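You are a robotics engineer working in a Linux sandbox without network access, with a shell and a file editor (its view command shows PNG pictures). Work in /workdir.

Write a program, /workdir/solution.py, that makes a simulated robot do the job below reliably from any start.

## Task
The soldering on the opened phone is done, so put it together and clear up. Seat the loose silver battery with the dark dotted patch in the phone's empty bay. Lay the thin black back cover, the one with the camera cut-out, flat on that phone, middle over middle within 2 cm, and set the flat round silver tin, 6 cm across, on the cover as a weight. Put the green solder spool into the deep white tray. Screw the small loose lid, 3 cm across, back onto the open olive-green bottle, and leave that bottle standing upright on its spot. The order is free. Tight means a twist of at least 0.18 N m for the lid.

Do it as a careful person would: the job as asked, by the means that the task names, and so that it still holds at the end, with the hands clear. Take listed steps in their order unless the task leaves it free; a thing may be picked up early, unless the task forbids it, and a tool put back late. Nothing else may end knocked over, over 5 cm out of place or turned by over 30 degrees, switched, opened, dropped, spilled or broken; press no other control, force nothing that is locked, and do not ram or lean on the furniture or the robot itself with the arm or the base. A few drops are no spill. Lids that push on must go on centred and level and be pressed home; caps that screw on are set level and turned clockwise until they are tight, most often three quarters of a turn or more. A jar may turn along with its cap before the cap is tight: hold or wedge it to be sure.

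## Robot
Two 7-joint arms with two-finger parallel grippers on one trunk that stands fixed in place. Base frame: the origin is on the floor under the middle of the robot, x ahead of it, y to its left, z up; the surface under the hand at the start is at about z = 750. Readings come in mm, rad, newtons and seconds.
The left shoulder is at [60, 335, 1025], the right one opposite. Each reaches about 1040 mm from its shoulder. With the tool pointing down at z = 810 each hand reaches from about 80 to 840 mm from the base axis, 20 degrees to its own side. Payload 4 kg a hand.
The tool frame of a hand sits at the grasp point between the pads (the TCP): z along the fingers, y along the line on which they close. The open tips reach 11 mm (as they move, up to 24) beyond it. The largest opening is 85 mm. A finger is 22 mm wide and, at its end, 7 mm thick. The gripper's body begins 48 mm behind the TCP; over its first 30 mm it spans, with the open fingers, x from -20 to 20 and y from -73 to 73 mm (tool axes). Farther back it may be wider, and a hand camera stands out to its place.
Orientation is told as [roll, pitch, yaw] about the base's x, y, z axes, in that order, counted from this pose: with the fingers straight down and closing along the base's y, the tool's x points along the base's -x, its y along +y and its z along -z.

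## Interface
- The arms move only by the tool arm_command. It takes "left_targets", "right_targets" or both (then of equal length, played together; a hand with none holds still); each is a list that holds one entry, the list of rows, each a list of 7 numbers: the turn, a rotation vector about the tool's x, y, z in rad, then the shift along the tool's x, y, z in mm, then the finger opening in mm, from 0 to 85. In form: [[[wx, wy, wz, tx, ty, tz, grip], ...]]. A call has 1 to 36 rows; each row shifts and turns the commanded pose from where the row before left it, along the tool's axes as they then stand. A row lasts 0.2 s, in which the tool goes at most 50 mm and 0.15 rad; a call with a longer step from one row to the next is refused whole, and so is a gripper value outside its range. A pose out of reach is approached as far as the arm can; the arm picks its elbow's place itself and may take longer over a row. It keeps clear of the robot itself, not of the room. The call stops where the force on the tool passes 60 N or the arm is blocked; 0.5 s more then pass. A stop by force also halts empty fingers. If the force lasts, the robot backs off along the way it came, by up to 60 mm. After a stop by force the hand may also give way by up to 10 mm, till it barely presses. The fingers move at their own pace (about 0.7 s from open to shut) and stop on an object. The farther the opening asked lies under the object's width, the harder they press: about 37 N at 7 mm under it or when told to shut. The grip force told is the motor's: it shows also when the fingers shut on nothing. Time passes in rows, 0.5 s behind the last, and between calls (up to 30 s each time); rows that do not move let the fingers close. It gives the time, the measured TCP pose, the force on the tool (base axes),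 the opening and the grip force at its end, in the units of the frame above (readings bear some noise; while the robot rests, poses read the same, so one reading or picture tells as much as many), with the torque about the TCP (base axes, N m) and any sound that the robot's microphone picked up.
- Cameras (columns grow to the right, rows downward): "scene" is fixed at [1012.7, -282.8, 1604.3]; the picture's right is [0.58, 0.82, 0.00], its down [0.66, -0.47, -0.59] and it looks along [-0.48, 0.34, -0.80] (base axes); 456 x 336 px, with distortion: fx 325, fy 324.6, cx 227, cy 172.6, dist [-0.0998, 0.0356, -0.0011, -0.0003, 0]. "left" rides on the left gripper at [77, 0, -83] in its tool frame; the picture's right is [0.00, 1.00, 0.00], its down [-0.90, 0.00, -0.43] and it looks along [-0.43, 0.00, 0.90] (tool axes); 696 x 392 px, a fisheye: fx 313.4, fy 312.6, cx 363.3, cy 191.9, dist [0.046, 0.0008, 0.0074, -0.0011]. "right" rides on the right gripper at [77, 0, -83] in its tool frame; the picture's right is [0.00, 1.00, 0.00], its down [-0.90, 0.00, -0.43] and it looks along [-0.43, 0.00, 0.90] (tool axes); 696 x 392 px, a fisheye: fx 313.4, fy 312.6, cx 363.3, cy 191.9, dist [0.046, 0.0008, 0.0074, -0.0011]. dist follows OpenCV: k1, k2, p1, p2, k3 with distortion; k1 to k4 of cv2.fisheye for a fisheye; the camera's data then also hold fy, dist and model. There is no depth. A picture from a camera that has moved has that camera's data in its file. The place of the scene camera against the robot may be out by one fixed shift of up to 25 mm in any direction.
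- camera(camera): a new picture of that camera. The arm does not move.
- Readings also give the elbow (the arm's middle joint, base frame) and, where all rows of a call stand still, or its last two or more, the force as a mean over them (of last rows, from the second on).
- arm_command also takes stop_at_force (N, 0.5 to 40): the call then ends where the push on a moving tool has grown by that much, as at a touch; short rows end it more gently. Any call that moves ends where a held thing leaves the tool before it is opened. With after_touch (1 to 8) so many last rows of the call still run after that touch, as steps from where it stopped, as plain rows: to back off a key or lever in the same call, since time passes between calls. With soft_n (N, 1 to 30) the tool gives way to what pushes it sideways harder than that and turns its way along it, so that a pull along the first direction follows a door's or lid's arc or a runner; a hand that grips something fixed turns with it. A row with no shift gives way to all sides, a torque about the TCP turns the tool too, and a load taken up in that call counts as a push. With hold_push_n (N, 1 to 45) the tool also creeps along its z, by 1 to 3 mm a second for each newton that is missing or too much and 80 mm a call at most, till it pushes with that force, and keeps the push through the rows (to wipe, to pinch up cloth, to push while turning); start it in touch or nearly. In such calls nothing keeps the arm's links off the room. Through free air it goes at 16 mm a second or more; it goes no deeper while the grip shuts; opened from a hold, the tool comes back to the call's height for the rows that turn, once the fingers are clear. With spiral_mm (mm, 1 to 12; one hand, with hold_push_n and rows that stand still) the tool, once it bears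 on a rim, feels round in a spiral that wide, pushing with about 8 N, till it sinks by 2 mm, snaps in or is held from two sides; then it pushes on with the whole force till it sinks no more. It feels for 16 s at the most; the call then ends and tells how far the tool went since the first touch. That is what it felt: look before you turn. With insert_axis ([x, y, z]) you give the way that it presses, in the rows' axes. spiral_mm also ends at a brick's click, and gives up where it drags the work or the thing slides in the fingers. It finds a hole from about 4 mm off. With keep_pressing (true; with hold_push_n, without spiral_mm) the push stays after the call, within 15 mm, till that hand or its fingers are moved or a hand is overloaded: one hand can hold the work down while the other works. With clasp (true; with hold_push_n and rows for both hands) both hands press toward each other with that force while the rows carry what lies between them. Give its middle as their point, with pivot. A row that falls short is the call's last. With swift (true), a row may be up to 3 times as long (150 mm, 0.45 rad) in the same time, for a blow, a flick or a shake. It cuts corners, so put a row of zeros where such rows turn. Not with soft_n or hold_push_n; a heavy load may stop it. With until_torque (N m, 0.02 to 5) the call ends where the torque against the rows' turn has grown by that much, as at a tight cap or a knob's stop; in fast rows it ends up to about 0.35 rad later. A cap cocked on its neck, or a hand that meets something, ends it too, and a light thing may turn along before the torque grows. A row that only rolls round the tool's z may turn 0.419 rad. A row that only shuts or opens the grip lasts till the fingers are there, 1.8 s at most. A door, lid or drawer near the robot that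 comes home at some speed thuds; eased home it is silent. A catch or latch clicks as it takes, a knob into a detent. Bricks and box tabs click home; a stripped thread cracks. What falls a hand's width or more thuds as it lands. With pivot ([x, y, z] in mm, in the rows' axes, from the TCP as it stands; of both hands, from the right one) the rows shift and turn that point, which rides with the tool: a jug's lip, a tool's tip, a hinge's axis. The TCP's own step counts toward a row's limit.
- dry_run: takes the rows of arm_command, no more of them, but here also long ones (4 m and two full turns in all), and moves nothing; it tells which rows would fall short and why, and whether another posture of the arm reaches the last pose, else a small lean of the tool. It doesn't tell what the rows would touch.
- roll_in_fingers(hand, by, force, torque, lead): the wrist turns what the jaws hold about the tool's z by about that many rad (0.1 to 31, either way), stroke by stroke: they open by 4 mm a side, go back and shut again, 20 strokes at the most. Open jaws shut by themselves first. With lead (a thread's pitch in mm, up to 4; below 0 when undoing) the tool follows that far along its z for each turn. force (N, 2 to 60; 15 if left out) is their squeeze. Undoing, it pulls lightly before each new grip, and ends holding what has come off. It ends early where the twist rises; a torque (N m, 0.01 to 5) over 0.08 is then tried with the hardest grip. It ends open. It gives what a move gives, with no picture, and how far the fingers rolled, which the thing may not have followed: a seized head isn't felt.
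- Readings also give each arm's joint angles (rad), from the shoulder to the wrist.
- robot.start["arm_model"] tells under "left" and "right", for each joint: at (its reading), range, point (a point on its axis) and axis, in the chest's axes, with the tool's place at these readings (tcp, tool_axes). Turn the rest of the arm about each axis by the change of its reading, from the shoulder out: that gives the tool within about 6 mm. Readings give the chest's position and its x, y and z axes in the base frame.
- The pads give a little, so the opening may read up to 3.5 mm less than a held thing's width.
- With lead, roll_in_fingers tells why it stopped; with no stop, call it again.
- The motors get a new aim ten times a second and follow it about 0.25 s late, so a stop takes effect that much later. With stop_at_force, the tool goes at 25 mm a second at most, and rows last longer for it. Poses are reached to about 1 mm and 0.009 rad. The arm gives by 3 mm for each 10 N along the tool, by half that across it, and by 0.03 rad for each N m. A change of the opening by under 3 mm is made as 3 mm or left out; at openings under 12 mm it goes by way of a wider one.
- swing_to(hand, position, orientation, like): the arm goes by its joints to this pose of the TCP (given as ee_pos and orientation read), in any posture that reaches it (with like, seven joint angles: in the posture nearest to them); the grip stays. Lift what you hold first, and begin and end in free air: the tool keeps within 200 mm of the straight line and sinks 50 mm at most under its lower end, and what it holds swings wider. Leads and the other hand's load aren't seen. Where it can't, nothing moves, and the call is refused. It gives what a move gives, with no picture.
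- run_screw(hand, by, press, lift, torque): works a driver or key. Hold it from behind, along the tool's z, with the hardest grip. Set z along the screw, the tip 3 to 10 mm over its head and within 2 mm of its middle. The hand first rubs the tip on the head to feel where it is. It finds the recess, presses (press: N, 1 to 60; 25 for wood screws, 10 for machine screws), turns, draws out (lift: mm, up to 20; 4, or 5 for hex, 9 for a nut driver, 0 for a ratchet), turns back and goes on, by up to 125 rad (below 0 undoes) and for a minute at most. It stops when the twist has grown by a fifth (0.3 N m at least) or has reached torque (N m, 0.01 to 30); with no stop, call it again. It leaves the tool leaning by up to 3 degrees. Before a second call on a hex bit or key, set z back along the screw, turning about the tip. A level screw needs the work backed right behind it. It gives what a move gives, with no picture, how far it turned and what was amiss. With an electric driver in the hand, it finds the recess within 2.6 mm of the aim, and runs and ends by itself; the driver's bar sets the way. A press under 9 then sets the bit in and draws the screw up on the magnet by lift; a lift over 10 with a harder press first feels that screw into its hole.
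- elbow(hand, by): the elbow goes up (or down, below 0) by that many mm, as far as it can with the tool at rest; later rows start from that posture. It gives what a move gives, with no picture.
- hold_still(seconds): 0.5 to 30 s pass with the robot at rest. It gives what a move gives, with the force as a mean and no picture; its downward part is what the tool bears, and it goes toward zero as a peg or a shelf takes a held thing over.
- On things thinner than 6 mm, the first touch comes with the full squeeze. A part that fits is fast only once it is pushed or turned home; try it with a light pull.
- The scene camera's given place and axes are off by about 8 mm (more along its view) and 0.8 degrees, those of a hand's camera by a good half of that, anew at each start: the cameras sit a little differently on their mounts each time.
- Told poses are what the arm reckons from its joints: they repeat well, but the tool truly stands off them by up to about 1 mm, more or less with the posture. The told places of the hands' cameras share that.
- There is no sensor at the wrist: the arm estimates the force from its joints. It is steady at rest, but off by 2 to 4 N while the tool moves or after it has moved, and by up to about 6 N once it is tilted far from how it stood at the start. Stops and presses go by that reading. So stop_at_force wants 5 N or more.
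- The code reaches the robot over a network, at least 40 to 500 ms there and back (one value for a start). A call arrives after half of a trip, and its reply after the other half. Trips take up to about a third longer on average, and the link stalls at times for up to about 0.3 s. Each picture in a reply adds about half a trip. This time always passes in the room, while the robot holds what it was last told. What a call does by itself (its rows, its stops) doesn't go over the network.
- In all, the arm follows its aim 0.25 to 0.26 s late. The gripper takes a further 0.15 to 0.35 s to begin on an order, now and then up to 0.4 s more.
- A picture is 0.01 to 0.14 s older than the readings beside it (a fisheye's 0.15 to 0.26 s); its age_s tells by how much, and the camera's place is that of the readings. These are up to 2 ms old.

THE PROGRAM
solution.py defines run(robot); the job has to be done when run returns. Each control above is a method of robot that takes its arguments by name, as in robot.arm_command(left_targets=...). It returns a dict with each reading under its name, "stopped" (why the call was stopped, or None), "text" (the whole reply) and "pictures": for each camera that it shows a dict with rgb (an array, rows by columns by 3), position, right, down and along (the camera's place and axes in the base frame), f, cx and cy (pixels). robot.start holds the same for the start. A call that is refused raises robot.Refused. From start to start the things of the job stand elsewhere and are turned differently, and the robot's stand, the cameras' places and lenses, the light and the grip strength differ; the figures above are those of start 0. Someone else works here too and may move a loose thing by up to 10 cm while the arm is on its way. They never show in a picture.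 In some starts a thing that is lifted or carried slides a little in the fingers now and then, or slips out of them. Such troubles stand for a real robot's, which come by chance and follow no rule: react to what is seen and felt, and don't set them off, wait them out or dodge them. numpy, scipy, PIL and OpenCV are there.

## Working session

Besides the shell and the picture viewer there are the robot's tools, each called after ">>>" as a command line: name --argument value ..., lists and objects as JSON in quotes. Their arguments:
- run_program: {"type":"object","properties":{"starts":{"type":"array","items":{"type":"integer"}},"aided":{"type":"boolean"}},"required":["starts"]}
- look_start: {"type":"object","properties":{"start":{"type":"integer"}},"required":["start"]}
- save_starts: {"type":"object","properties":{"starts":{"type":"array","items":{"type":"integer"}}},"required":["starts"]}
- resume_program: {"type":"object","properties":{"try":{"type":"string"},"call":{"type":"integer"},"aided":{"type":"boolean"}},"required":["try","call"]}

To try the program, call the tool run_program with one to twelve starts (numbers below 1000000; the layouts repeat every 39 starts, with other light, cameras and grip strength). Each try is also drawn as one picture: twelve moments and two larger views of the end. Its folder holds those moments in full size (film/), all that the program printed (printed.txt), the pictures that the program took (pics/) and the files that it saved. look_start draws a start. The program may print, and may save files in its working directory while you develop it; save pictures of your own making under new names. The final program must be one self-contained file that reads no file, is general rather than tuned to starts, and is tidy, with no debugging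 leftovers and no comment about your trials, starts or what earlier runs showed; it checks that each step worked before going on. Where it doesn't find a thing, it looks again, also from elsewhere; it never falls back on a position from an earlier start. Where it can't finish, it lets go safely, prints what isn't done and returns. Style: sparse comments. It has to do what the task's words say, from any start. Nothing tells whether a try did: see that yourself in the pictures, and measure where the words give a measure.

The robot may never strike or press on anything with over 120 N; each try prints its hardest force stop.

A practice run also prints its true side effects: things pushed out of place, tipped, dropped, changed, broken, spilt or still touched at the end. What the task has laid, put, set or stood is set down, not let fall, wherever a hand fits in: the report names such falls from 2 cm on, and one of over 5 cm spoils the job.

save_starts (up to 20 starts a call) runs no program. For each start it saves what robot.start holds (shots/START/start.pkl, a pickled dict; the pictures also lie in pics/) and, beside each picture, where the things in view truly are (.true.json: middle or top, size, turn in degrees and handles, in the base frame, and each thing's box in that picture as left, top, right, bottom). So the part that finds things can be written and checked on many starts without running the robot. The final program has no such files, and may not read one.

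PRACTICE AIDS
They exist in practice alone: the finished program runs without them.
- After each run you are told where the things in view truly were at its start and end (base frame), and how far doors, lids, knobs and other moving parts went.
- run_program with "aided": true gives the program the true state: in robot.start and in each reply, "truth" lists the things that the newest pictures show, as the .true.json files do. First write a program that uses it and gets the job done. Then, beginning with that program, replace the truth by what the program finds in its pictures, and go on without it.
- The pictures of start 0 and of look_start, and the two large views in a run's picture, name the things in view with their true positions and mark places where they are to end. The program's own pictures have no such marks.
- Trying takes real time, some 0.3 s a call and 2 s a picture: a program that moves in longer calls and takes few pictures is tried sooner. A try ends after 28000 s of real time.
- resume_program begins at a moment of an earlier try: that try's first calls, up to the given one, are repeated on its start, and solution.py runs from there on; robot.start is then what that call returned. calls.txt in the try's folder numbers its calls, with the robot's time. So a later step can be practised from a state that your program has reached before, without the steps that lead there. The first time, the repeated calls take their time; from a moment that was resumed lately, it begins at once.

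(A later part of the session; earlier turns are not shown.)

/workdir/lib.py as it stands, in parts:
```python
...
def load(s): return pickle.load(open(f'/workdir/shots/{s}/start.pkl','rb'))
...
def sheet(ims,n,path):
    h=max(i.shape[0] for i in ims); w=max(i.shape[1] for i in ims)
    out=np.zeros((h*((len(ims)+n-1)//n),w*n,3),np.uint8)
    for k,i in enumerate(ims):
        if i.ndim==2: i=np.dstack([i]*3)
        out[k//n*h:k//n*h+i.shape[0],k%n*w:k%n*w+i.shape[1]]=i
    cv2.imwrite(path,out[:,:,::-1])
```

```bash
cd /workdir; d=$(ls -d runs/* | tail -1); grep -v -E '^(right|chest|left_(ee|ori|wri|tor|fin|gri|elb|joi))' $d/printed.txt | cut -c1-330
```

```text
go [ 448.9  -99.1 1199.8] err [-0.3 -0.4  0.4] t 1.5 [448.6, -99.5, 1200.2] [0.002, -0.006, 0.0] F [-2.3, 0.4, -1.3] T [0.03, -0.38, -0.25] gap 19.6 0.1 stop None []
go [ 230 -250 1250] err [0.1 0.3 0.6] t 3.9 [230.1, -249.7, 1250.6] [0.002, -0.004, -0.002] F [-0.8, 1.4, -1.0] T [-0.17, 0.02, -0.21] gap 19.6 0.0 stop None []
DRY [672, 24, 872] every row is in reach
DRY [690, 10, 880] every row is in reach
DRY [700, 0, 880] every row is in reach
DRY [780, 335, 810] every row is in reach
DRY [790, 335, 810] left hand would fall short: row 1 (row 1: joint 7 at its end (1 is at the shoulder); short by 8.0 mm and 0.0 rad; another posture of the arm reaches the last pose)
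DRY [770, 335, 850] every row is in reach
DRY [960, 291, 765] every row is in reach
DRY [960, 291, 765] every row is in reach
DRY [930, -50, 800] every row is in reach
go [564 221 800] err [-33.5  -6.3  64.8] t 10.9 [530.5, 214.7, 864.8] [0.0, 0.002, -1.204] F [2.2, 3.3, 1.2] T [-0.48, 0.33, 0.18] gap 73.2 0.0 stop None []
still t 12.3 [530.4, 214.7, 865.0] [0.0, 0.002, -1.204] F [2.3, 3.2, 1.1] T [-0.46, 0.34, 0.18] gap 73.2 0.0 stop None []
still t 13.6 [530.4, 214.7, 864.9] [0.0, 0.002, -1.204] F [2.3, 3.3, 1.1] T [-0.48, 0.34, 0.19] gap 73.2 0.1 stop None []
still t 14.9 [530.4, 214.7, 864.9] [0.0, 0.002, -1.204] F [2.3, 3.2, 1.2] T [-0.47, 0.34, 0.18] gap 73.2 0.0 stop None []
small [0.3, 0, 0] t 16.2 [530.4, 214.7, 864.9] [0.0, 0.002, -1.204] F [2.2, 3.2, 1.2] T [-0.48, 0.33, 0.18] gap 73.2 0.1 stop None []
small [0.3, 0, 0] t 17.5 [530.4, 214.7, 864.9] [0.0, 0.002, -1.204] F [2.3, 3.3, 1.2] T [-0.48, 0.35, 0.17] gap 73.2 0.0 stop None []
small [0.3, 0, 0] t 18.7 [529.5, 215.0, 864.8] [0.0, 0.002, -1.204] F [1.2, 4.1, 0.8] T [-0.47, 0.29, 0.15] gap 73.2 0.1 stop None []
small [0, 0.5, 0] t 19.9 [530.1, 215.4, 864.2] [0.0, 0.002, -1.204] F [1.5, 1.5, 0.1] T [-0.17, 0.28, 0.09] gap 73.2 0.1 stop None []
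small [0, 0.5, 0] t 21.2 [530.1, 215.4, 864.3] [0.0, 0.002, -1.204] F [1.6, 1.4, 0.0] T [-0.15, 0.3, 0.09] gap 73.2 0.1 stop None []
small [-0.9, -1, 0] t 22.4 [530.3, 214.5, 865.1] [0.0, 0.003, -1.204] F [1.2, 2.3, 0.5] T [-0.3, 0.19, -0.03] gap 73.2 0.1 stop None []
small rot [0.004, 0, 0] t 23.7 [530.4, 214.3, 865.2] [0.0, 0.002, -1.204] F [2.0, 1.2, 0.5] T [-0.32, 0.32, 0.12] gap 73.2 0.2 stop None []
small rot [0, 0, 0.004] t 24.9 [529.1, 214.2, 865.0] [0.0, 0.002, -1.204] F [1.1, 1.7, 0.5] T [-0.08, 0.13, -0.05] gap 73.2 0.1 stop None []
small rot [-0.004, 0, 0] t 26.2 [529.7, 215.0, 865.1] [0.0, 0.002, -1.204] F [1.2, 2.8, 1.9] T [-0.38, 0.18, -0.06] gap 73.2 0.0 stop None []
small rot [0, 0, -0.004] t 27.4 [530.3, 214.6, 864.9] [0.0, 0.002, -1.204] F [2.6, 2.9, 0.5] T [-0.4, 0.56, -0.03] gap 73.2 0.2 stop None []
Traceback (most recent call last):
  File "solution.py", line 54, in run
    x.go([564,221,760],tool(-np.pi/2),step=3,stop_at_force=6)
    ~~~~^^^^^^^^^^^^^^^^^^^^^^^^^^^^^^^^^^^^^^^^^^^^^^^^^^^^^
  File "solution.py", line 27, in go
    s.cmd(s.rows(p,R,h,step,n),h,**k); s.show('go %s err %s'%(np.round(p,1),np.round(s.pos(h)-p,1)),h); return s.r
    ~~~~~^^^^^^^^^^^^^^^^^^^^^^^^^^^^
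  File "solution.py", line 24, in cmd
    t=time.time(); s.r=s.rb.arm_command(**{h+'_targets':[rows]},**k); s.dt=time.time()-t; return s.r
                       ~~~~~~~~~~~~~~~~^^^^^^^^^^^^^^^^^^^^^^^^^^^^^
Refused: the rows must be a list of 1 to 36 entries
```

```bash
cd /workdir; cat > xcore.py <<'E'
import time, pickle
import numpy as np, cv2
from scipy.spatial.transform import Rotation as Rot
R0=np.diag([-1.,1.,-1.]); D=np.radians
SH={'left':np.array([60,335.]),'right':np.array([60,-335.])}
def ori(r,h): return Rot.from_euler('xyz',r[h+'_orientation']).as_matrix()@R0
def tool(yaw=0.,lean=(0,0)):
    return (Rot.from_rotvec([lean[1],-lean[0],0])*Rot.from_rotvec([0,0,yaw])).as_matrix()@R0
def split(R):
    z=R[:,2]; n=np.hypot(z[0],z[1]); lean=z[:2]/max(n,1e-9)*np.arctan2(n,-z[2])
    M=Rot.from_rotvec([-lean[1],lean[0],0]).as_matrix()@R@R0
    return np.arctan2(M[1,0],M[0,0]),lean
def wrap(a): return (a+np.pi)%(2*np.pi)-np.pi
class X:
    def __init__(s,robot):
        s.rb=robot; s.r=robot.start; s.grip={h:min(85,robot.start[h+'_finger_gap']) for h in SH}; s.log=[]
        s.aim={h:(s.pos(h),s.R(h)) for h in SH}
    def pos(s,h='left'): return np.array(s.r[h+'_ee_pos'],float)
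    def R(s,h='left'): return ori(s.r,h)
    def sync(s,h='left'): s.aim[h]=(s.pos(h),s.R(h))
    def show(s,tag,h='left'):
        r=s.r; print(tag,'t',r['t'],r[h+'_ee_pos'],r[h+'_orientation'],'F',r[h+'_wrist_force'],'T',r[h+'_torque'],'g',r[h+'_finger_gap'],r[h+'_gripper_force'],'q7',r[h+'_joint angles'][6],(r['stopped'] or '')[:90],s.extra())
    def extra(s):
        return [l for l in s.r['text'].split('\n') if not l.startswith(('left_','right_','chest','t:','left joints','right joints','stopped'))]
    def az(s,p,h): return np.arctan2(*(np.array(p[:2])-SH[h])[::-1])
    def cmd(s,rows,h='left',**k):
        s.r=s.rb.arm_command(**{h+'_targets':[[[float(v) for v in r] for r in rows]]},**k); s.log.append(('cmd',None,s.r)); return s.r
    def go(s,p,yaw=None,lean=None,h='left',g=None,step=45,rest=0,near=False,turn=.14,**k):
        if g is not None: s.grip[h]=g
        p0,Rc=s.aim[h]; y0,l0=split(Rc); p=np.array(p,float)
        lean=l0 if lean is None else np.array(lean,float)
        if yaw is None: y1=y0
        elif near or h=='right': y1=y0+wrap(yaw-y0)
        else:
            s0=np.pi-s.r[h+'_joint angles'][6]; y0=s.az(p0,h)+s0+wrap(y0-s.az(p0,h)-s0)
            y1=s.az(p,h)+(yaw-s.az(p,h))%(2*np.pi)
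        n=int(max(1,np.ceil(np.linalg.norm(p-p0)/step),np.ceil((abs(y1-y0)+np.linalg.norm(lean-l0))/turn)))
        rows=[]
        for i in range(1,n+1):
            Rn=tool(y0+(y1-y0)*i/n,l0+(lean-l0)*i/n)
            rows.append([*Rot.from_matrix(Rc.T@Rn).as_rotvec(),*(Rc.T@(p-p0)/n),s.grip[h]]); Rc=Rn
        rows+=[[0]*6+[s.grip[h]]]*rest
        for i in range(0,len(rows),36):
            s.cmd(rows[i:i+36],h,**k)
            if s.r['stopped']: break
        s.aim[h]=(p,Rc)
        if s.r['stopped'] or np.linalg.norm(s.pos(h)-p)>3 or 'hold_push_n' in k:
            d=(p-p0)/max(1e-6,np.linalg.norm(p-p0)); q=p0+d*((s.pos(h)-p0)@d)
            if np.linalg.norm(q-s.pos(h))<2.5 and np.linalg.norm(Rot.from_matrix(Rc.T@s.R(h)).as_rotvec())<.02: s.aim[h]=(q,Rc)
            else: s.sync(h)
        s.show('go %s e %s'%(np.round(p,1),np.round(s.pos(h)-p,1)),h); return s.r
    def setgrip(s,g,h='left'):
        s.grip[h]=g; s.cmd([[0,0,0,0,0,0,g]],h); s.show('grip %s'%g,h)
    def pic(s,c='left',tag=''):
        r=s.rb.camera(camera=c); s.log.append((tag,c,{**s.r,**r})); s.truth=r.get('truth',[]); return r['pictures'][c]
    def save(s): pickle.dump(s.log,open('log.pkl','wb'))
    def still(s,t=0.5,tag='still',h='left'):
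        s.r=s.rb.hold_still(seconds=t); s.show(tag,h)
    def tr(s,*names):
        for t in s.truth:
            if t['name'] in names: print('   ',{k:v for k,v in t.items() if k in('name','centre','top','yaw','tilt','foot_top_z','now')})
    def park(s):
        s.go(s.pos('right')+[0,0,130],h='right',g=20); s.go([230,-250,1250],h='right')
E
cat > e3.py <<'E'
def run(robot):
    x=X(robot); x.park()
    B=[548,194]; H=[374,-55]
    x.go([*B,800],D(180),g=73,rest=2); x.pic('left','pre')
    x.go([*B,760],step=3,stop_at_force=6)
    z=x.pos()[2]
    x.go([*B,z+3.8],rest=1)
    x.setgrip(56)
    x.go([*B,810],step=10,rest=2)
    x.pic('left','held'); x.tr('phone battery')
    x.go([*H,800],D(90))
    x.go([*H,785],rest=2)
    x.pic('left','over'); x.tr('phone battery','phone battery bay')
    x.go([*H,770],step=1,stop_at_force=6); x.still()
    x.pic('left','touch'); x.tr('phone battery','phone battery bay')
    x.setgrip(72)
    x.go([*H,800],rest=2)
    x.pic('left','released'); x.tr('phone battery','phone battery bay')
    x.go([*H,795],g=20)
    x.go([*H,770],step=2,stop_at_force=20)
    x.go([*H,810],g=50,rest=2)
    x.pic('left','pressed'); x.tr('phone battery','phone battery bay')
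    L=[360,100]; F=[664,198]
    x.go([*L,800],D(170),g=44)
    x.go([*L,765],step=3,stop_at_force=6)
    z=x.pos()[2]
    x.go([*L,z+4],rest=1)
    x.setgrip(0)
    x.go([*L,900],rest=2); x.pic('left','lid'); x.tr('lid')
    x.go([*F,880],D(310))
    x.go([*F,865],rest=2); x.pic('left','lidover'); x.tr('lid','flux bottle')
    x.go([*F,835],step=2,stop_at_force=6); x.still(); x.pic('left','lidon'); x.tr('lid','flux bottle')
    for k in range(5):
        x.cmd([[0,0,.1,0,0,0,0]]*10,hold_push_n=20,until_torque=.35); x.show('turn'); x.still()
        x.pic('left','turn'); x.tr('lid','flux bottle')
    x.sync()
    x.setgrip(50); x.go(x.pos()+[0,0,40],rest=2); x.pic('left','end'); x.tr('lid','flux bottle')
    x.save()
E
cat xcore.py e3.py > solution.py
```

```text
(no output)
```

>>> run_program --starts '[5]' --aided true

```text
start 5: the program ran to its end; ended at 93 s after 52 calls; force stops 0; side effects: none; picture: runs/005_start5/film.png
truly, at the start (base frame, mm): phone battery middle [548.0, 194.0, 754.0], turned 0.0 degrees; phone battery bay top [374.0, -55.0, 755.0], turned -90.0 degrees; back cover middle [500.0, 53.0, 765.0], turned -85.0 degrees; opened phone middle [374.0, -37.0, 756.0], turned -90.0 degrees; alcohol pad tin middle [832.0, 115.0, 757.0], turned 82.0 degrees; solder spool middle [439.0, 211.0, 765.0], turned 180.0 degrees; white tray top [728.0, -199.0, 753.0], turned 80.0 degrees; flux bottle middle [664.0, 198.0, 791.0], turned 153.0 degrees; lamp head middle [421.0, -280.0, 1115.0], turned to -0.0 degrees (shut 0.0, open 50.0); mouse wheel middle [404.0, 326.0, 777.0], turned to -0.0 degrees (shut 0.0, open 360.0); secondary mouse button middle [405.0, 309.0, 771.0], turned to -0.0 degrees (shut 0.0, open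 2.0); primary mouse button middle [406.0, 343.0, 771.0], turned to -0.0 degrees (shut 0.0, open 2.0); crumpled tissue middle [504.0, -122.0, 763.0]; gooseneck lamp middle [461.0, -331.0, 947.0], turned -90.0 degrees; opening pick middle [451.0, -104.0, 753.0], turned -123.0 degrees; silicone repair mat middle [457.0, -77.0, 753.0], turned -90.0 degrees
truly, at the end (base frame, mm): phone battery middle [374.0, -55.0, 757.0], turned -90.0 degrees; phone battery bay top [374.0, -55.0, 755.0], turned -90.0 degrees; back cover middle [500.0, 53.0, 765.0], turned -85.0 degrees; opened phone middle [374.0, -37.0, 756.0], turned -90.0 degrees; alcohol pad tin middle [832.0, 115.0, 757.0], turned 82.0 degrees; solder spool middle [439.0, 211.0, 765.0], turned 180.0 degrees; white tray top [728.0, -199.0, 753.0], turned 80.0 degrees; flux bottle middle [668.0, 197.0, 791.0], turned 125.0 degrees; lid middle [668.0, 197.0, 831.0], turned 125.0 degrees; cleaning sponge middle [750.0, 200.0, 761.0]; desolder wick reel middle [593.0, 50.0, 766.0], turned -80.0 degrees; board holder middle [565.0, 74.0, 764.0], turned -90.0 degrees; toothbrush middle [755.0, 340.0, 758.0], turned -86.0 degrees; holder jaw middle [565.0, 33.0, 767.0], slid to -0.0 (shut 0.0, open 35.0); lamp head middle [421.0, -280.0, 1115.0], turned to -0.0 degrees (shut 0.0, open 50.0); mouse pad middle [456.0, 265.0, 751.0], turned -90.0 degrees
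truly, parts that move: lamp head turns from 0 (shut) to 50 (open) degrees: -0 at the start, -0 to -0 on the way, -0 at the end; mouse wheel turns from 0 (shut) to 360 (open) degrees: -0 at the start, -0 to -0 on the way, -0 at the end; secondary mouse button turns from 0 (shut) to 2 (open) degrees: -0 at the start, -0 to -0 on the way, -0 at the end; primary mouse button turns from 0 (shut) to 2 (open) degrees: -0 at the start, -0 to -0 on the way, -0 at the end; heating plate switch slides from 0 (shut) to 8 (open) mm: -0 at the start, -0 to -0 on the way, -0 at the end; holder jaw slides from 0 (shut) to 35 (open) mm: -0 at the start, -0 to -0 on the way, -0 at the end; tweezers leg turns from 0 (shut) to 4 (open) degrees: -0 at the start, -0 to -0 on the way, -0 at the end; speaker corner screw turns from 0 (shut) to 1080 (open) degrees: 0 at the start, 0 to 0 on the way, 0 at the end
{'name': 'lid', 'centre': [666.0, 197.0, 834.0], 'yaw': -6.0, 'tilt': 0, 'foot_top_z': [828.0, 839.0]}
turn t 72.2 [666.4, 196.3, 853.3] [0.01, 0.012, -2.873] F [-0.8, -0.3, 18.8] T [-0.04, 0.23, -0.04] g 31.2 33.0 q7 -0.497  []
still t 73.6 [666.5, 196.3, 853.3] [0.01, 0.012, -2.873] F [-0.4, -0.3, 18.7] T [-0.03, 0.21, -0.07] g 31.2 32.4 q7 -0.497  []
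    {'name': 'flux bottle', 'centre': [667.0, 197.0, 791.0], 'yaw': 136.0, 'tilt': 0, 'foot_top_z': [750.0, 833.0]}
    {'name': 'lid', 'centre': [667.0, 197.0, 833.0], 'yaw': -63.0, 'tilt': 0, 'foot_top_z': [827.0, 839.0]}
turn t 77.2 [666.9, 196.6, 852.6] [0.0, 0.019, 2.409] F [-0.3, 1.3, 17.7] T [-0.35, 0.46, 0.07] g 31.2 32.4 q7 0.389  []
still t 78.6 [667.0, 196.6, 852.6] [0.002, 0.017, 2.408] F [-0.2, 1.4, 17.9] T [-0.35, 0.47, 0.04] g 31.2 33.1 q7 0.391  []
    {'name': 'flux bottle', 'centre': [667.0, 197.0, 791.0], 'yaw': 135.0, 'tilt': 0, 'foot_top_z': [750.0, 833.0]}
    {'name': 'lid', 'centre': [667.0, 197.0, 832.0], 'yaw': -121.0, 'tilt': 0, 'foot_top_z': [827.0, 838.0]}
turn t 82.1 [667.5, 196.9, 851.8] [-0.013, 0.009, 1.414] F [1.5, -0.2, 21.0] T [0.01, 0.67, 0.02] g 31.2 32.6 q7 1.274  []
still t 83.5 [667.5, 196.9, 851.8] [-0.013, 0.009, 1.414] F [1.8, -0.3, 20.9] T [0.02, 0.69, 0.0] g 31.2 33.0 q7 1.274  []
    {'name': 'flux bottle', 'centre': [667.0, 197.0, 791.0], 'yaw': 135.0, 'tilt': 0, 'foot_top_z': [750.0, 833.0]}
    {'name': 'lid', 'centre': [667.0, 197.0, 832.0], 'yaw': -178.0, 'tilt': 0, 'foot_top_z': [826.0, 837.0]}
turn t 87.0 [667.5, 196.0, 850.9] [-0.012, -0.012, 0.417] F [2.1, -1.1, 21.0] T [-0.11, 0.4, 0.09] g 31.2 32.9 q7 2.168  []
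still t 88.4 [667.5, 196.0, 850.9] [-0.012, -0.012, 0.414] F [2.2, -1.0, 21.0] T [-0.1, 0.41, 0.0] g 31.2 33.0 q7 2.169  []
    {'name': 'flux bottle', 'centre': [667.0, 196.0, 791.0], 'yaw': 125.0, 'tilt': 0, 'foot_top_z': [750.0, 833.0]}
    {'name': 'lid', 'centre': [667.0, 197.0, 831.0], 'yaw': 125.0, 'tilt': 0, 'foot_top_z': [826.0, 837.0]}
grip 50 t 90.9 [668.2, 195.9, 850.9] [-0.01, -0.012, 0.414] F [1.4, 0.6, 0.9] T [-0.14, 0.27, -0.02] g 50.0 0.0 q7 2.171  []
go [668.2 195.9 890.9] e [ -3.4   2.  -15. ] t 92.4 [664.8, 197.9, 875.9] [0.001, 0.0, 0.412] F [2.3, -0.4, 1.0] T [0.03, 0.36, -0.05] g 50.4 0.1 q7 2.19  []
    {'name': 'flux bottle', 'centre': [668.0, 197.0, 791.0], 'yaw': 125.0, 'tilt': 0, 'foot_top_z': [750.0, 833.0]}
    {'name': 'lid', 'centre': [668.0, 197.0, 831.0], 'yaw': 125.0, 'tilt': 0, 'foot_top_z': [826.0, 837.0]}
```

```bash
cd /workdir; d=$(ls -d runs/* | tail -1); cut -c1-330 $d/printed.txt | head -48
```

```text
go [ 450.2  -90.  1230.6] e [-0.4  0.1 -0.3] t 1.4 [449.8, -89.9, 1230.3] [0.0, -0.002, -0.002] F [0.4, -0.1, 0.0] T [0.09, 0.03, -0.01] g 20.0 0.1 q7 2.498  []
go [ 230. -250. 1250.] e [ 0.4 -0.4  0.1] t 3.6 [230.4, -250.4, 1250.1] [0.002, -0.004, -0.003] F [1.0, 0.4, 0.0] T [-0.13, 0.34, 0.11] g 20.0 0.2 q7 2.82  []
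go [548. 194. 800.] e [-0.3  0.6  0.7] t 9.5 [547.7, 194.6, 800.7] [0.002, 0.0, 3.141] F [1.5, -0.6, 0.2] T [0.12, 0.27, -0.1] g 73.2 0.0 q7 -0.424  []
go [548. 194. 760.] e [-0.2 -0.1  6.5] t 14.0 [547.8, 193.9, 766.5] [0.002, 0.0, 3.141] F [1.0, -0.3, 0.8] T [-0.02, 0.12, 0.02] g 73.2 0.1 q7 -0.433 stopped in row 14 (left hand): the force on the tool changed by as much as was asked; the  []
go [548.  194.  770.3] e [-0.1 -0.2 -0.6] t 15.2 [547.9, 193.8, 769.7] [0.002, 0.0, 3.141] F [1.4, 0.0, -0.7] T [-0.1, 0.21, -0.04] g 73.2 0.0 q7 -0.431  []
grip 56 t 17.5 [547.8, 193.7, 769.7] [0.002, 0.0, 3.141] F [1.5, -0.6, -0.6] T [-0.03, 0.22, -0.01] g 64.8 32.0 q7 -0.429  []
go [548. 194. 810.] e [-0.2  0.   0.3] t 19.6 [547.8, 194.0, 810.3] [0.002, 0.0, 3.141] F [3.1, -0.6, -2.0] T [0.02, 0.61, -0.16] g 64.8 32.6 q7 -0.415  []
    {'name': 'phone battery', 'centre': [548.0, 195.0, 795.0], 'yaw': 0.0, 'tilt': 0, 'foot_top_z': [792.0, 797.0]}
go [374. -55. 800.] e [ 0.1  0.  -0.4] t 23.5 [374.1, -55.0, 799.6] [-0.001, 0.002, 1.576] F [2.1, -0.4, -0.6] T [0.03, 0.43, 0.02] g 64.8 32.5 q7 0.241  []
go [374. -55. 785.] e [ 0.1  0.4 -1.4] t 25.0 [374.1, -54.6, 783.6] [0.0, 0.002, 1.567] F [1.1, -0.9, -0.1] T [0.19, 0.3, 0.03] g 64.8 32.1 q7 0.237  []
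    {'name': 'phone battery', 'centre': [375.0, -55.0, 768.0], 'yaw': -90.0, 'tilt': 0, 'foot_top_z': [766.0, 771.0]}
    {'name': 'phone battery bay', 'top': [374.0, -55.0, 755.0], 'yaw': -90.0}
go [374. -55. 770.] e [-0.2  0.2  7.1] t 28.9 [373.8, -54.8, 777.1] [0.0, 0.002, 1.567] F [1.4, 0.3, -0.2] T [0.04, 0.21, 0.01] g 64.8 32.2 q7 0.232 stopped in row 12 (left hand): the force on the tool changed by as much as was asked; the  []
still t 30.3 [373.8, -54.8, 777.1] [0.0, 0.002, 1.567] F [1.4, 0.3, -0.4] T [0.02, 0.22, 0.01] g 64.8 32.1 q7 0.232  []
    {'name': 'phone battery', 'centre': [374.0, -55.0, 762.0], 'yaw': -90.0, 'tilt': 0, 'foot_top_z': [759.0, 764.0]}
    {'name': 'phone battery bay', 'top': [374.0, -55.0, 755.0], 'yaw': -90.0}
grip 72 t 32.6 [373.7, -54.8, 777.1] [0.0, 0.002, 1.567] F [1.2, 0.3, -0.9] T [0.02, 0.19, 0.02] g 72.0 0.1 q7 0.232  []
go [374. -55. 800.] e [-0.5  0.7  0.2] t 34.1 [373.5, -54.3, 800.2] [0.0, 0.002, 1.567] F [1.3, -1.0, -0.5] T [0.06, 0.24, -0.06] g 72.0 0.1 q7 0.251  []
    {'name': 'phone battery', 'centre': [374.0, -55.0, 757.0], 'yaw': -90.0, 'tilt': 0, 'foot_top_z': [755.0, 759.0]}
    {'name': 'phone battery bay', 'top': [374.0, -55.0, 755.0], 'yaw': -90.0}
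go [374. -55. 795.] e [-0.3  0.6 -0.1] t 36.5 [373.7, -54.4, 794.9] [0.0, 0.002, 1.567] F [1.0, -0.2, 0.8] T [-0.09, 0.17, -0.06] g 20.4 0.0 q7 0.248  []
go [374. -55. 770.] e [ 0.3  0.  12.4] t 40.1 [374.3, -55.0, 782.4] [0.0, 0.0, 1.567] F [2.8, 0.4, -0.2] T [0.0, 0.51, 0.03] g 20.4 0.0 q7 0.241 stopped in row 13 (left hand): the force on the tool changed by as much as was asked; the  []
go [374. -55. 810.] e [-0.3  0.4 -0.2] t 41.6 [373.7, -54.6, 809.8] [0.0, 0.002, 1.567] F [1.2, 0.9, 0.2] T [-0.15, 0.16, 0.02] g 50.4 0.2 q7 0.264  []
    {'name': 'phone battery', 'centre': [374.0, -55.0, 757.0], 'yaw': -90.0, 'tilt': 0, 'foot_top_z': [755.0, 759.0]}
    {'name': 'phone battery bay', 'top': [374.0, -55.0, 755.0], 'yaw': -90.0}
go [360. 100. 800.] e [-0.4  0.1  0. ] t 45.1 [359.6, 100.1, 800.0] [0.005, 0.004, 2.972] F [0.9, -0.4, -1.2] T [-0.05, 0.16, -0.07] g 44.4 0.1 q7 -0.653  []
go [360. 100. 765.] e [ 0.3  0.1 10.8] t 48.0 [360.3, 100.1, 775.8] [0.002, 0.004, 2.969] F [2.3, -0.8, 1.6] T [0.09, 0.5, 0.01] g 44.4 0.2 q7 -0.665 stopped in row 10 (left hand): the force on the tool changed by as much as was asked; the  []
go [360.  100.  779.8] e [-0.1  0.5  0. ] t 49.4 [359.9, 100.5, 779.8] [0.003, 0.004, 2.969] F [1.0, -0.2, -1.1] T [-0.06, 0.24, 0.0] g 44.4 0.1 q7 -0.661  []
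grip 0 t 50.9 [359.9, 100.4, 779.7] [0.003, 0.004, 2.969] F [0.8, -0.5, -1.0] T [-0.02, 0.2, -0.03] g 31.2 32.4 q7 -0.661  []
go [360. 100. 900.] e [-0.2  0.  -0.2] t 52.7 [359.8, 100.0, 899.8] [0.003, 0.004, 2.969] F [1.4, -0.2, -1.3] T [-0.08, 0.21, 0.01] g 31.2 33.2 q7 -0.585  []
    {'name': 'lid', 'centre': [360.0, 101.0, 878.0], 'yaw': -90.0, 'tilt': 1, 'foot_top_z': [873.0, 884.0]}
go [664. 198. 880.] e [-0.2  0.8 -0.3] t 58.0 [663.8, 198.8, 879.7] [-0.002, 0.002, -0.873] F [1.4, 0.1, 0.9] T [-0.09, 0.3, -0.05] g 31.2 32.9 q7 -2.276  []
go [664. 198. 865.] e [-0.4  0.5 -0.1] t 59.5 [663.6, 198.5, 864.9] [-0.002, 0.002, -0.874] F [1.5, -0.9, 1.2] T [0.13, 0.29, 0.02] g 31.2 32.5 q7 -2.269  []
    {'name': 'flux bottle', 'centre': [664.0, 198.0, 791.0], 'yaw': 153.0, 'tilt': 0, 'foot_top_z': [750.0, 833.0]}
    {'name': 'lid', 'centre': [663.0, 200.0, 844.0], 'yaw': 50.0, 'tilt': 1, 'foot_top_z': [838.0, 850.0]}
go [664. 198. 835.] e [ 0.1  0.3 24.5] t 62.3 [664.1, 198.3, 859.5] [0.002, -0.002, -0.875] F [0.7, -0.3, 2.5] T [0.08, 0.19, -0.02] g 31.2 32.7 q7 -2.265 stopped in row 6 (left hand): the force on the tool changed by as much as was asked; the c []
still t 63.7 [663.2, 198.3, 859.5] [0.002, -0.002, -0.875] F [1.7, -1.0, 0.6] T [0.13, 0.32, -0.05] g 31.2 33.0 q7 -2.265  []
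    {'name': 'flux bottle', 'centre': [664.0, 198.0, 791.0], 'yaw': 153.0, 'tilt': 0, 'foot_top_z': [750.0, 833.0]}
    {'name': 'lid', 'centre': [663.0, 199.0, 839.0], 'yaw': 50.0, 'tilt': 1, 'foot_top_z': [833.0, 844.0]}
turn t 67.2 [666.2, 196.0, 854.2] [0.017, -0.002, -1.875] F [-0.7, -1.8, 20.2] T [0.0, 0.37, -0.03] g 31.2 32.7 q7 -1.377  []
still t 68.6 [666.3, 196.1, 854.2] [0.017, -0.002, -1.875] F [-0.4, -1.9, 19.9] T [0.04, 0.37, -0.05] g 31.2 32.8 q7 -1.375  []
    {'name': 'flux bottle', 'centre': [666.0, 197.0, 791.0], 'yaw': 137.0, 'tilt': 0, 'foot_top_z': [750.0, 833.0]}
    {'name': 'lid', 'centre': [666.0, 197.0, 834.0], 'yaw': -6.0, 'tilt': 0, 'foot_top_z': [828.0, 839.0]}
turn t 72.2 [666.4, 196.3, 853.3] [0.01, 0.012, -2.873] F [-0.8, -0.3, 18.8] T [-0.04, 0.23, -0.04] g 31.2 33.0 q7 -0.497  []
still t 73.6 [666.5, 196.3, 853.3] [0.01, 0.012, -2.873] F [-0.4, -0.3, 18.7] T [-0.03, 0.21, -0.07] g 31.2 32.4 q7 -0.497  []
    {'name': 'flux bottle', 'centre': [667.0, 197.0, 791.0], 'yaw': 136.0, 'tilt': 0, 'foot_top_z': [750.0, 833.0]}
    {'name': 'lid', 'centre': [667.0, 197.0, 833.0], 'yaw': -63.0, 'tilt': 0, 'foot_top_z': [827.0, 839.0]}
turn t 77.2 [666.9, 196.6, 852.6] [0.0, 0.019, 2.409] F [-0.3, 1.3, 17.7] T [-0.35, 0.46, 0.07] g 31.2 32.4 q7 0.389  []
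```

```bash
cd /workdir; d=runs/005_start5; tail -32 $d/calls.txt | tr '\n' ';'; python3 -c "
from lib import *
L=pickle.load(open('$d/log.pkl','rb'))
ims=[l[2]['pictures']['left']['rgb'] for l in L if l[1] and l[0] in('held','over','touch','released','lid','lidover','lidon','end','pre')]
sheet(ims,3,'v/a.png')
for l in L[-4:]:
    if l[0]=='cmd': print([x for x in l[2]['text'].split('\n') if not x.startswith(('right','chest'))])
"
```

```text
21 41.6 s arm_command;22 42.0 s camera;23 45.1 s arm_command;24 48.0 s arm_command;25 49.4 s arm_command;26 50.9 s arm_command;27 52.7 s arm_command;28 53.1 s camera;29 58.0 s arm_command;30 59.5 s arm_command;31 59.9 s camera;32 62.3 s arm_command;33 63.7 s hold_still;34 64.1 s camera;35 67.2 s arm_command;36 68.6 s hold_still;37 69.0 s camera;38 72.2 s arm_command;39 73.6 s hold_still;40 74.0 s camera;41 77.2 s arm_command;42 78.6 s hold_still;43 79.0 s camera;44 82.1 s arm_command;45 83.5 s hold_still;46 83.9 s camera;47 87.0 s arm_command;48 88.4 s hold_still;49 88.8 s camera;50 90.9 s arm_command;51 92.4 s arm_command;52 92.8 s camera;['t: 90.9', 'left_ee_pos: [668.2, 195.9, 850.9]', 'left_orientation: [-0.01, -0.012, 0.414]', 'left_wrist_force: [1.4, 0.6, 0.9]', 'left_mean force: [1.5, 0.64, 0.91]', 'left_torque: [-0.14, 0.27, -0.02]', 'left_finger_gap: 50.0', 'left_gripper_force: 0.0', 'left_joint angles: [-0.068, 1.004, -0.688, 1.063, 0.602, 1.241, 2.171]', 'left_elbow: [411.9, 361.0, 1253.9]', "left joints allow a turn about the tool's z of: [1.047, -5.934]"]
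['t: 92.4', 'left_ee_pos: [664.8, 197.9, 875.9]', 'left_orientation: [0.001, 0.0, 0.412]', 'left_wrist_force: [2.3, -0.4, 1.0]', 'left_mean force: [1.87, -0.02, 1.45]', 'left_torque: [0.03, 0.36, -0.05]', 'left_finger_gap: 50.4', 'left_gripper_force: 0.1', 'left_joint angles: [-0.063, 0.981, -0.695, 1.025, 0.585, 1.314, 2.19]', 'left_elbow: [405.9, 358.0, 1262.0]', "left joints allow a turn about the tool's z of: [1.047, -5.934]"]
```

View /workdir/v/a.png

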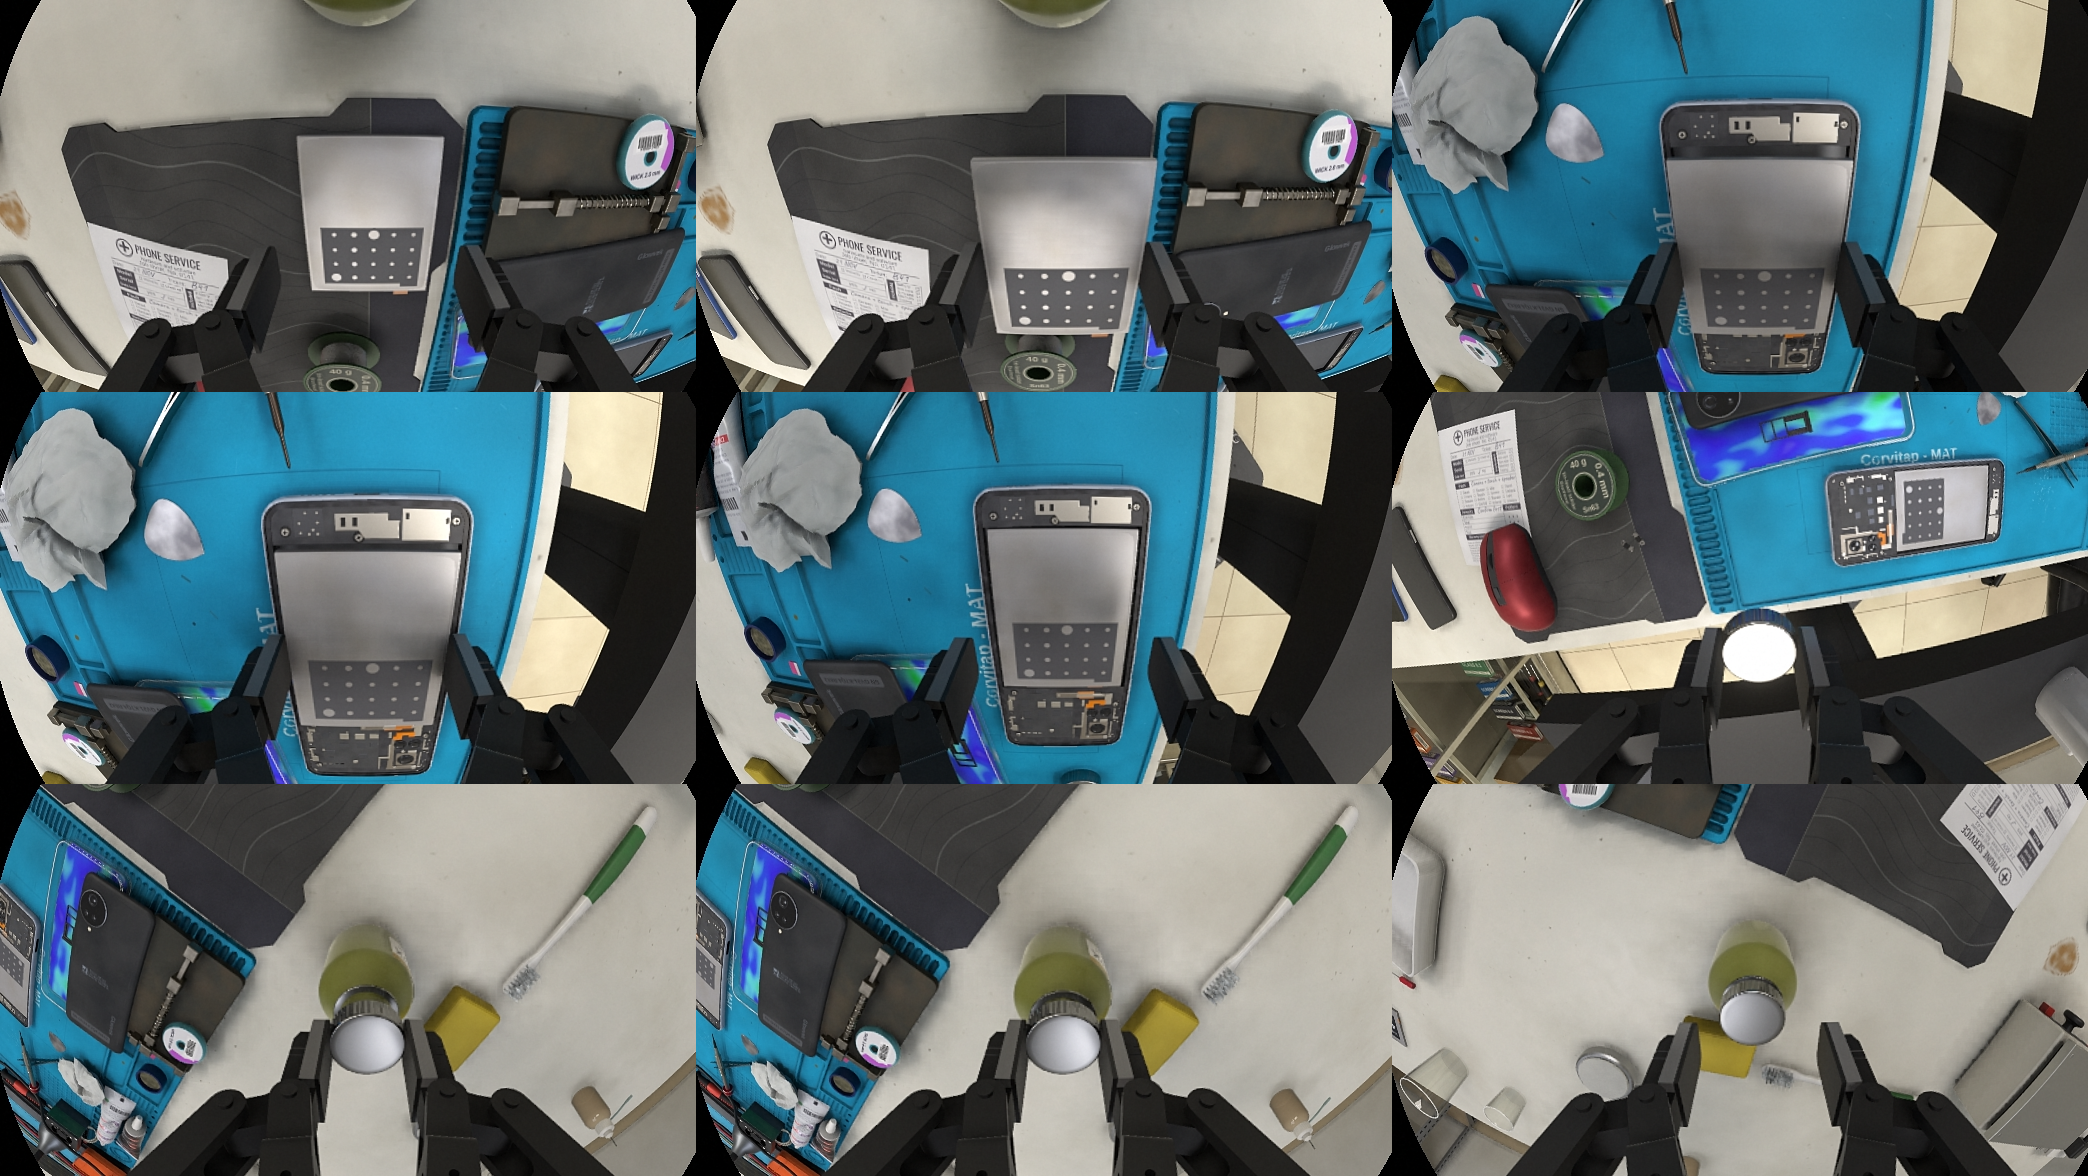

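```bash
cd /workdir; cat > e4.py <<'E'
def run(robot):
    x=X(robot); x.grip['left']=0; x.grip['right']=20
    for k in range(5):
        x.cmd([[0,0,0,0,0,-3,0]]); x.show('up3')
        if x.r['left_wrist_force'][2]<3: break
    x.sync()
    x.setgrip(46)
    F=np.array([667.3,196.5]); az=x.az(F,'right'); z=x.pos()[2]
    x.go([*F,z],az+np.pi+.35,(0,0)); 
    u=np.array([np.cos(az),np.sin(az)]); t=D(72); ax=np.r_[u*np.sin(t),-np.cos(t)]
    P=np.r_[F-5*u,794]
    x.go(P-ax*110+[0,0,60],az+np.pi/2,u*t,h='right',g=85)
    x.go(P-ax*70,az+np.pi,u*t,h='right',rest=2)
    x.pic('right'); x.pic('left'); x.pic('scene')
    x.go(P,h='right',step=10,stop_at_force=10)
    x.setgrip(0,'right'); x.show('L')
    x.pic('right'); x.pic('left'); x.pic('scene'); x.tr('lid','flux bottle')
    for s in range(2):
        x.setgrip(0); x.still()
        for tq in [.15,.15,.15,.15]:
            x.cmd([[0,0,.03,0,0,0,0]]*7,until_torque=tq); x.show('turn'); x.show('   R','right')
            x.pic('left'); x.tr('lid','flux bottle')
        x.setgrip(46); x.sync()
        x.go([*F,z],az+np.pi+.35,(0,0)); 
    x.save()
E
cat xcore.py e4.py > solution.py
```

```text
(no output)
```

>>> resume_program --try "005_start5" --call 45 --aided true

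```text
start 5: the program ran to its end; ended at 152 s after 41 calls; force stops 0; side effects: lamp head is still touched; lamp is still touched; picture: runs/006_start5/film.png
truly, at the start (base frame, mm): phone battery middle [548.0, 194.0, 754.0], turned 0.0 degrees; phone battery bay top [374.0, -55.0, 755.0], turned -90.0 degrees; back cover middle [500.0, 53.0, 765.0], turned -85.0 degrees; opened phone middle [374.0, -37.0, 756.0], turned -90.0 degrees; alcohol pad tin middle [832.0, 115.0, 757.0], turned 82.0 degrees; solder spool middle [439.0, 211.0, 765.0], turned 180.0 degrees; white tray top [728.0, -199.0, 753.0], turned 80.0 degrees; flux bottle middle [664.0, 198.0, 791.0], turned 153.0 degrees; lamp head middle [421.0, -280.0, 1115.0], turned to -0.0 degrees (shut 0.0, open 50.0); mouse wheel middle [404.0, 326.0, 777.0], turned to -0.0 degrees (shut 0.0, open 360.0); secondary mouse button middle [405.0, 309.0, 771.0], turned to -0.0 degrees (shut 0.0, open 2.0); primary mouse button middle [406.0, 343.0, 771.0], turned to -0.0 degrees (shut 0.0, open 2.0); crumpled tissue middle [504.0, -122.0, 763.0]; gooseneck lamp middle [461.0, -331.0, 947.0], turned -90.0 degrees; opening pick middle [451.0, -104.0, 753.0], turned -123.0 degrees; silicone repair mat middle [457.0, -77.0, 753.0], turned -90.0 degrees
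truly, at the end (base frame, mm): phone battery middle [374.0, -55.0, 757.0], turned -90.0 degrees; phone battery bay top [374.0, -55.0, 755.0], turned -90.0 degrees; back cover middle [500.0, 53.0, 765.0], turned -85.0 degrees; opened phone middle [374.0, -37.0, 756.0], turned -90.0 degrees; alcohol pad tin middle [832.0, 115.0, 757.0], turned 82.0 degrees; solder spool middle [439.0, 211.0, 765.0], turned 180.0 degrees; white tray top [728.0, -199.0, 753.0], turned 80.0 degrees; flux bottle middle [666.0, 200.0, 791.0], turned 40.0 degrees; lid middle [666.0, 200.0, 832.0], turned 88.0 degrees; cleaning sponge middle [750.0, 200.0, 761.0]; board holder middle [565.0, 74.0, 764.0], turned -90.0 degrees; desolder wick reel middle [593.0, 50.0, 766.0], turned -80.0 degrees; holder jaw middle [565.0, 33.0, 767.0], slid to -0.0 (shut 0.0, open 35.0); toothbrush middle [755.0, 340.0, 758.0], turned -86.0 degrees; sim card middle [568.0, -4.0, 753.0], turned -98.0 degrees; phone case middle [462.0, 56.0, 758.0], turned -85.0 degrees
truly, parts that move: lamp head turns from 0 (shut) to 50 (open) degrees: -0 at the start, -0 to -0 on the way, -0 at the end; mouse wheel turns from 0 (shut) to 360 (open) degrees: -0 at the start, -0 to -0 on the way, -0 at the end; secondary mouse button turns from 0 (shut) to 2 (open) degrees: -0 at the start, -0 to -0 on the way, -0 at the end; primary mouse button turns from 0 (shut) to 2 (open) degrees: -0 at the start, -0 to -0 on the way, -0 at the end; heating plate switch slides from 0 (shut) to 8 (open) mm: -0 at the start, -0 to -0 on the way, -0 at the end; holder jaw slides from 0 (shut) to 35 (open) mm: -0 at the start, -0 to -0 on the way, -0 at the end; tweezers leg turns from 0 (shut) to 4 (open) degrees: -0 at the start, -0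 to -0 on the way, -0 at the end
ing, up to 8 N', 'hardest press of base, trunk or arm so far: 33 N', 'stops so far: 3']
   R t 141.5 [573.0, 109.4, 937.3] [-1.227, 0.003, 2.283] F [0.7, 0.3, -1.4] T [0.19, -0.09, 0.12] g 0.0 23.7 q7 2.817  ['the right forearm leant on something, up to 8 N', 'hardest press of base, trunk or arm so far: 33 N', 'stops so far: 3']
    {'name': 'flux bottle', 'centre': [665.0, 198.0, 792.0], 'yaw': 64.0, 'tilt': 2, 'foot_top_z': [749.0, 835.0]}
    {'name': 'lid', 'centre': [666.0, 197.0, 832.0], 'yaw': 112.0, 'tilt': 2, 'foot_top_z': [826.0, 838.0]}
turn t 144.4 [667.4, 196.0, 851.0] [-0.003, 0.0, -2.7] F [1.5, -0.3, 0.2] T [-0.02, 0.13, 0.1] g 31.2 32.5 q7 -0.639  ['the right forearm leant on something, up to 8 N', 'hardest press of base, trunk or arm so far: 33 N', 'stops so far: 3']
   R t 144.4 [573.0, 109.4, 937.3] [-1.227, 0.003, 2.283] F [0.7, 0.2, -1.4] T [0.18, -0.09, 0.14] g 0.0 24.2 q7 2.817  ['the right forearm leant on something, up to 8 N', 'hardest press of base, trunk or arm so far: 33 N', 'stops so far: 3']
    {'name': 'flux bottle', 'centre': [666.0, 198.0, 792.0], 'yaw': 53.0, 'tilt': 2, 'foot_top_z': [749.0, 835.0]}
    {'name': 'lid', 'centre': [666.0, 197.0, 832.0], 'yaw': 100.0, 'tilt': 2, 'foot_top_z': [826.0, 838.0]}
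turn t 147.3 [667.6, 196.4, 851.0] [0.0, -0.003, -2.913] F [2.1, -0.4, -0.8] T [0.04, 0.4, -0.09] g 31.2 32.4 q7 -0.449  ['the right forearm leant on something, up to 7 N', 'hardest press of base, trunk or arm so far: 33 N', 'stops so far: 3']
   R t 147.3 [573.0, 109.4, 937.3] [-1.227, 0.003, 2.283] F [0.7, 0.3, -1.4] T [0.18, -0.06, 0.13] g 0.0 23.9 q7 2.817  ['the right forearm leant on something, up to 7 N', 'hardest press of base, trunk or arm so far: 33 N', 'stops so far: 3']
    {'name': 'flux bottle', 'centre': [666.0, 198.0, 792.0], 'yaw': 40.0, 'tilt': 2, 'foot_top_z': [749.0, 835.0]}
    {'name': 'lid', 'centre': [666.0, 197.0, 832.0], 'yaw': 88.0, 'tilt': 2, 'foot_top_z': [826.0, 838.0]}
grip 46 t 149.4 [667.6, 196.4, 851.2] [0.0, -0.003, -2.913] F [2.1, -0.3, -0.7] T [0.05, 0.38, -0.08] g 46.4 0.0 q7 -0.449  ['the right forearm leant on something, up to 7 N', 'hardest press of base, trunk or arm so far: 33 N', 'stops so far: 3']
go [667.3 196.5 851.1] e [ 0.1 -0.2  0.3] t 151.7 [667.4, 196.3, 851.4] [-0.002, 0.004, -2.072] F [1.5, 0.9, -0.7] T [-0.12, 0.32, -0.08] g 46.4 0.2 q7 -1.194  ['the right forearm leant on something, up to 7 N', 'hardest press of base, trunk or arm so far: 33 N', 'stops so far: 3']
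```

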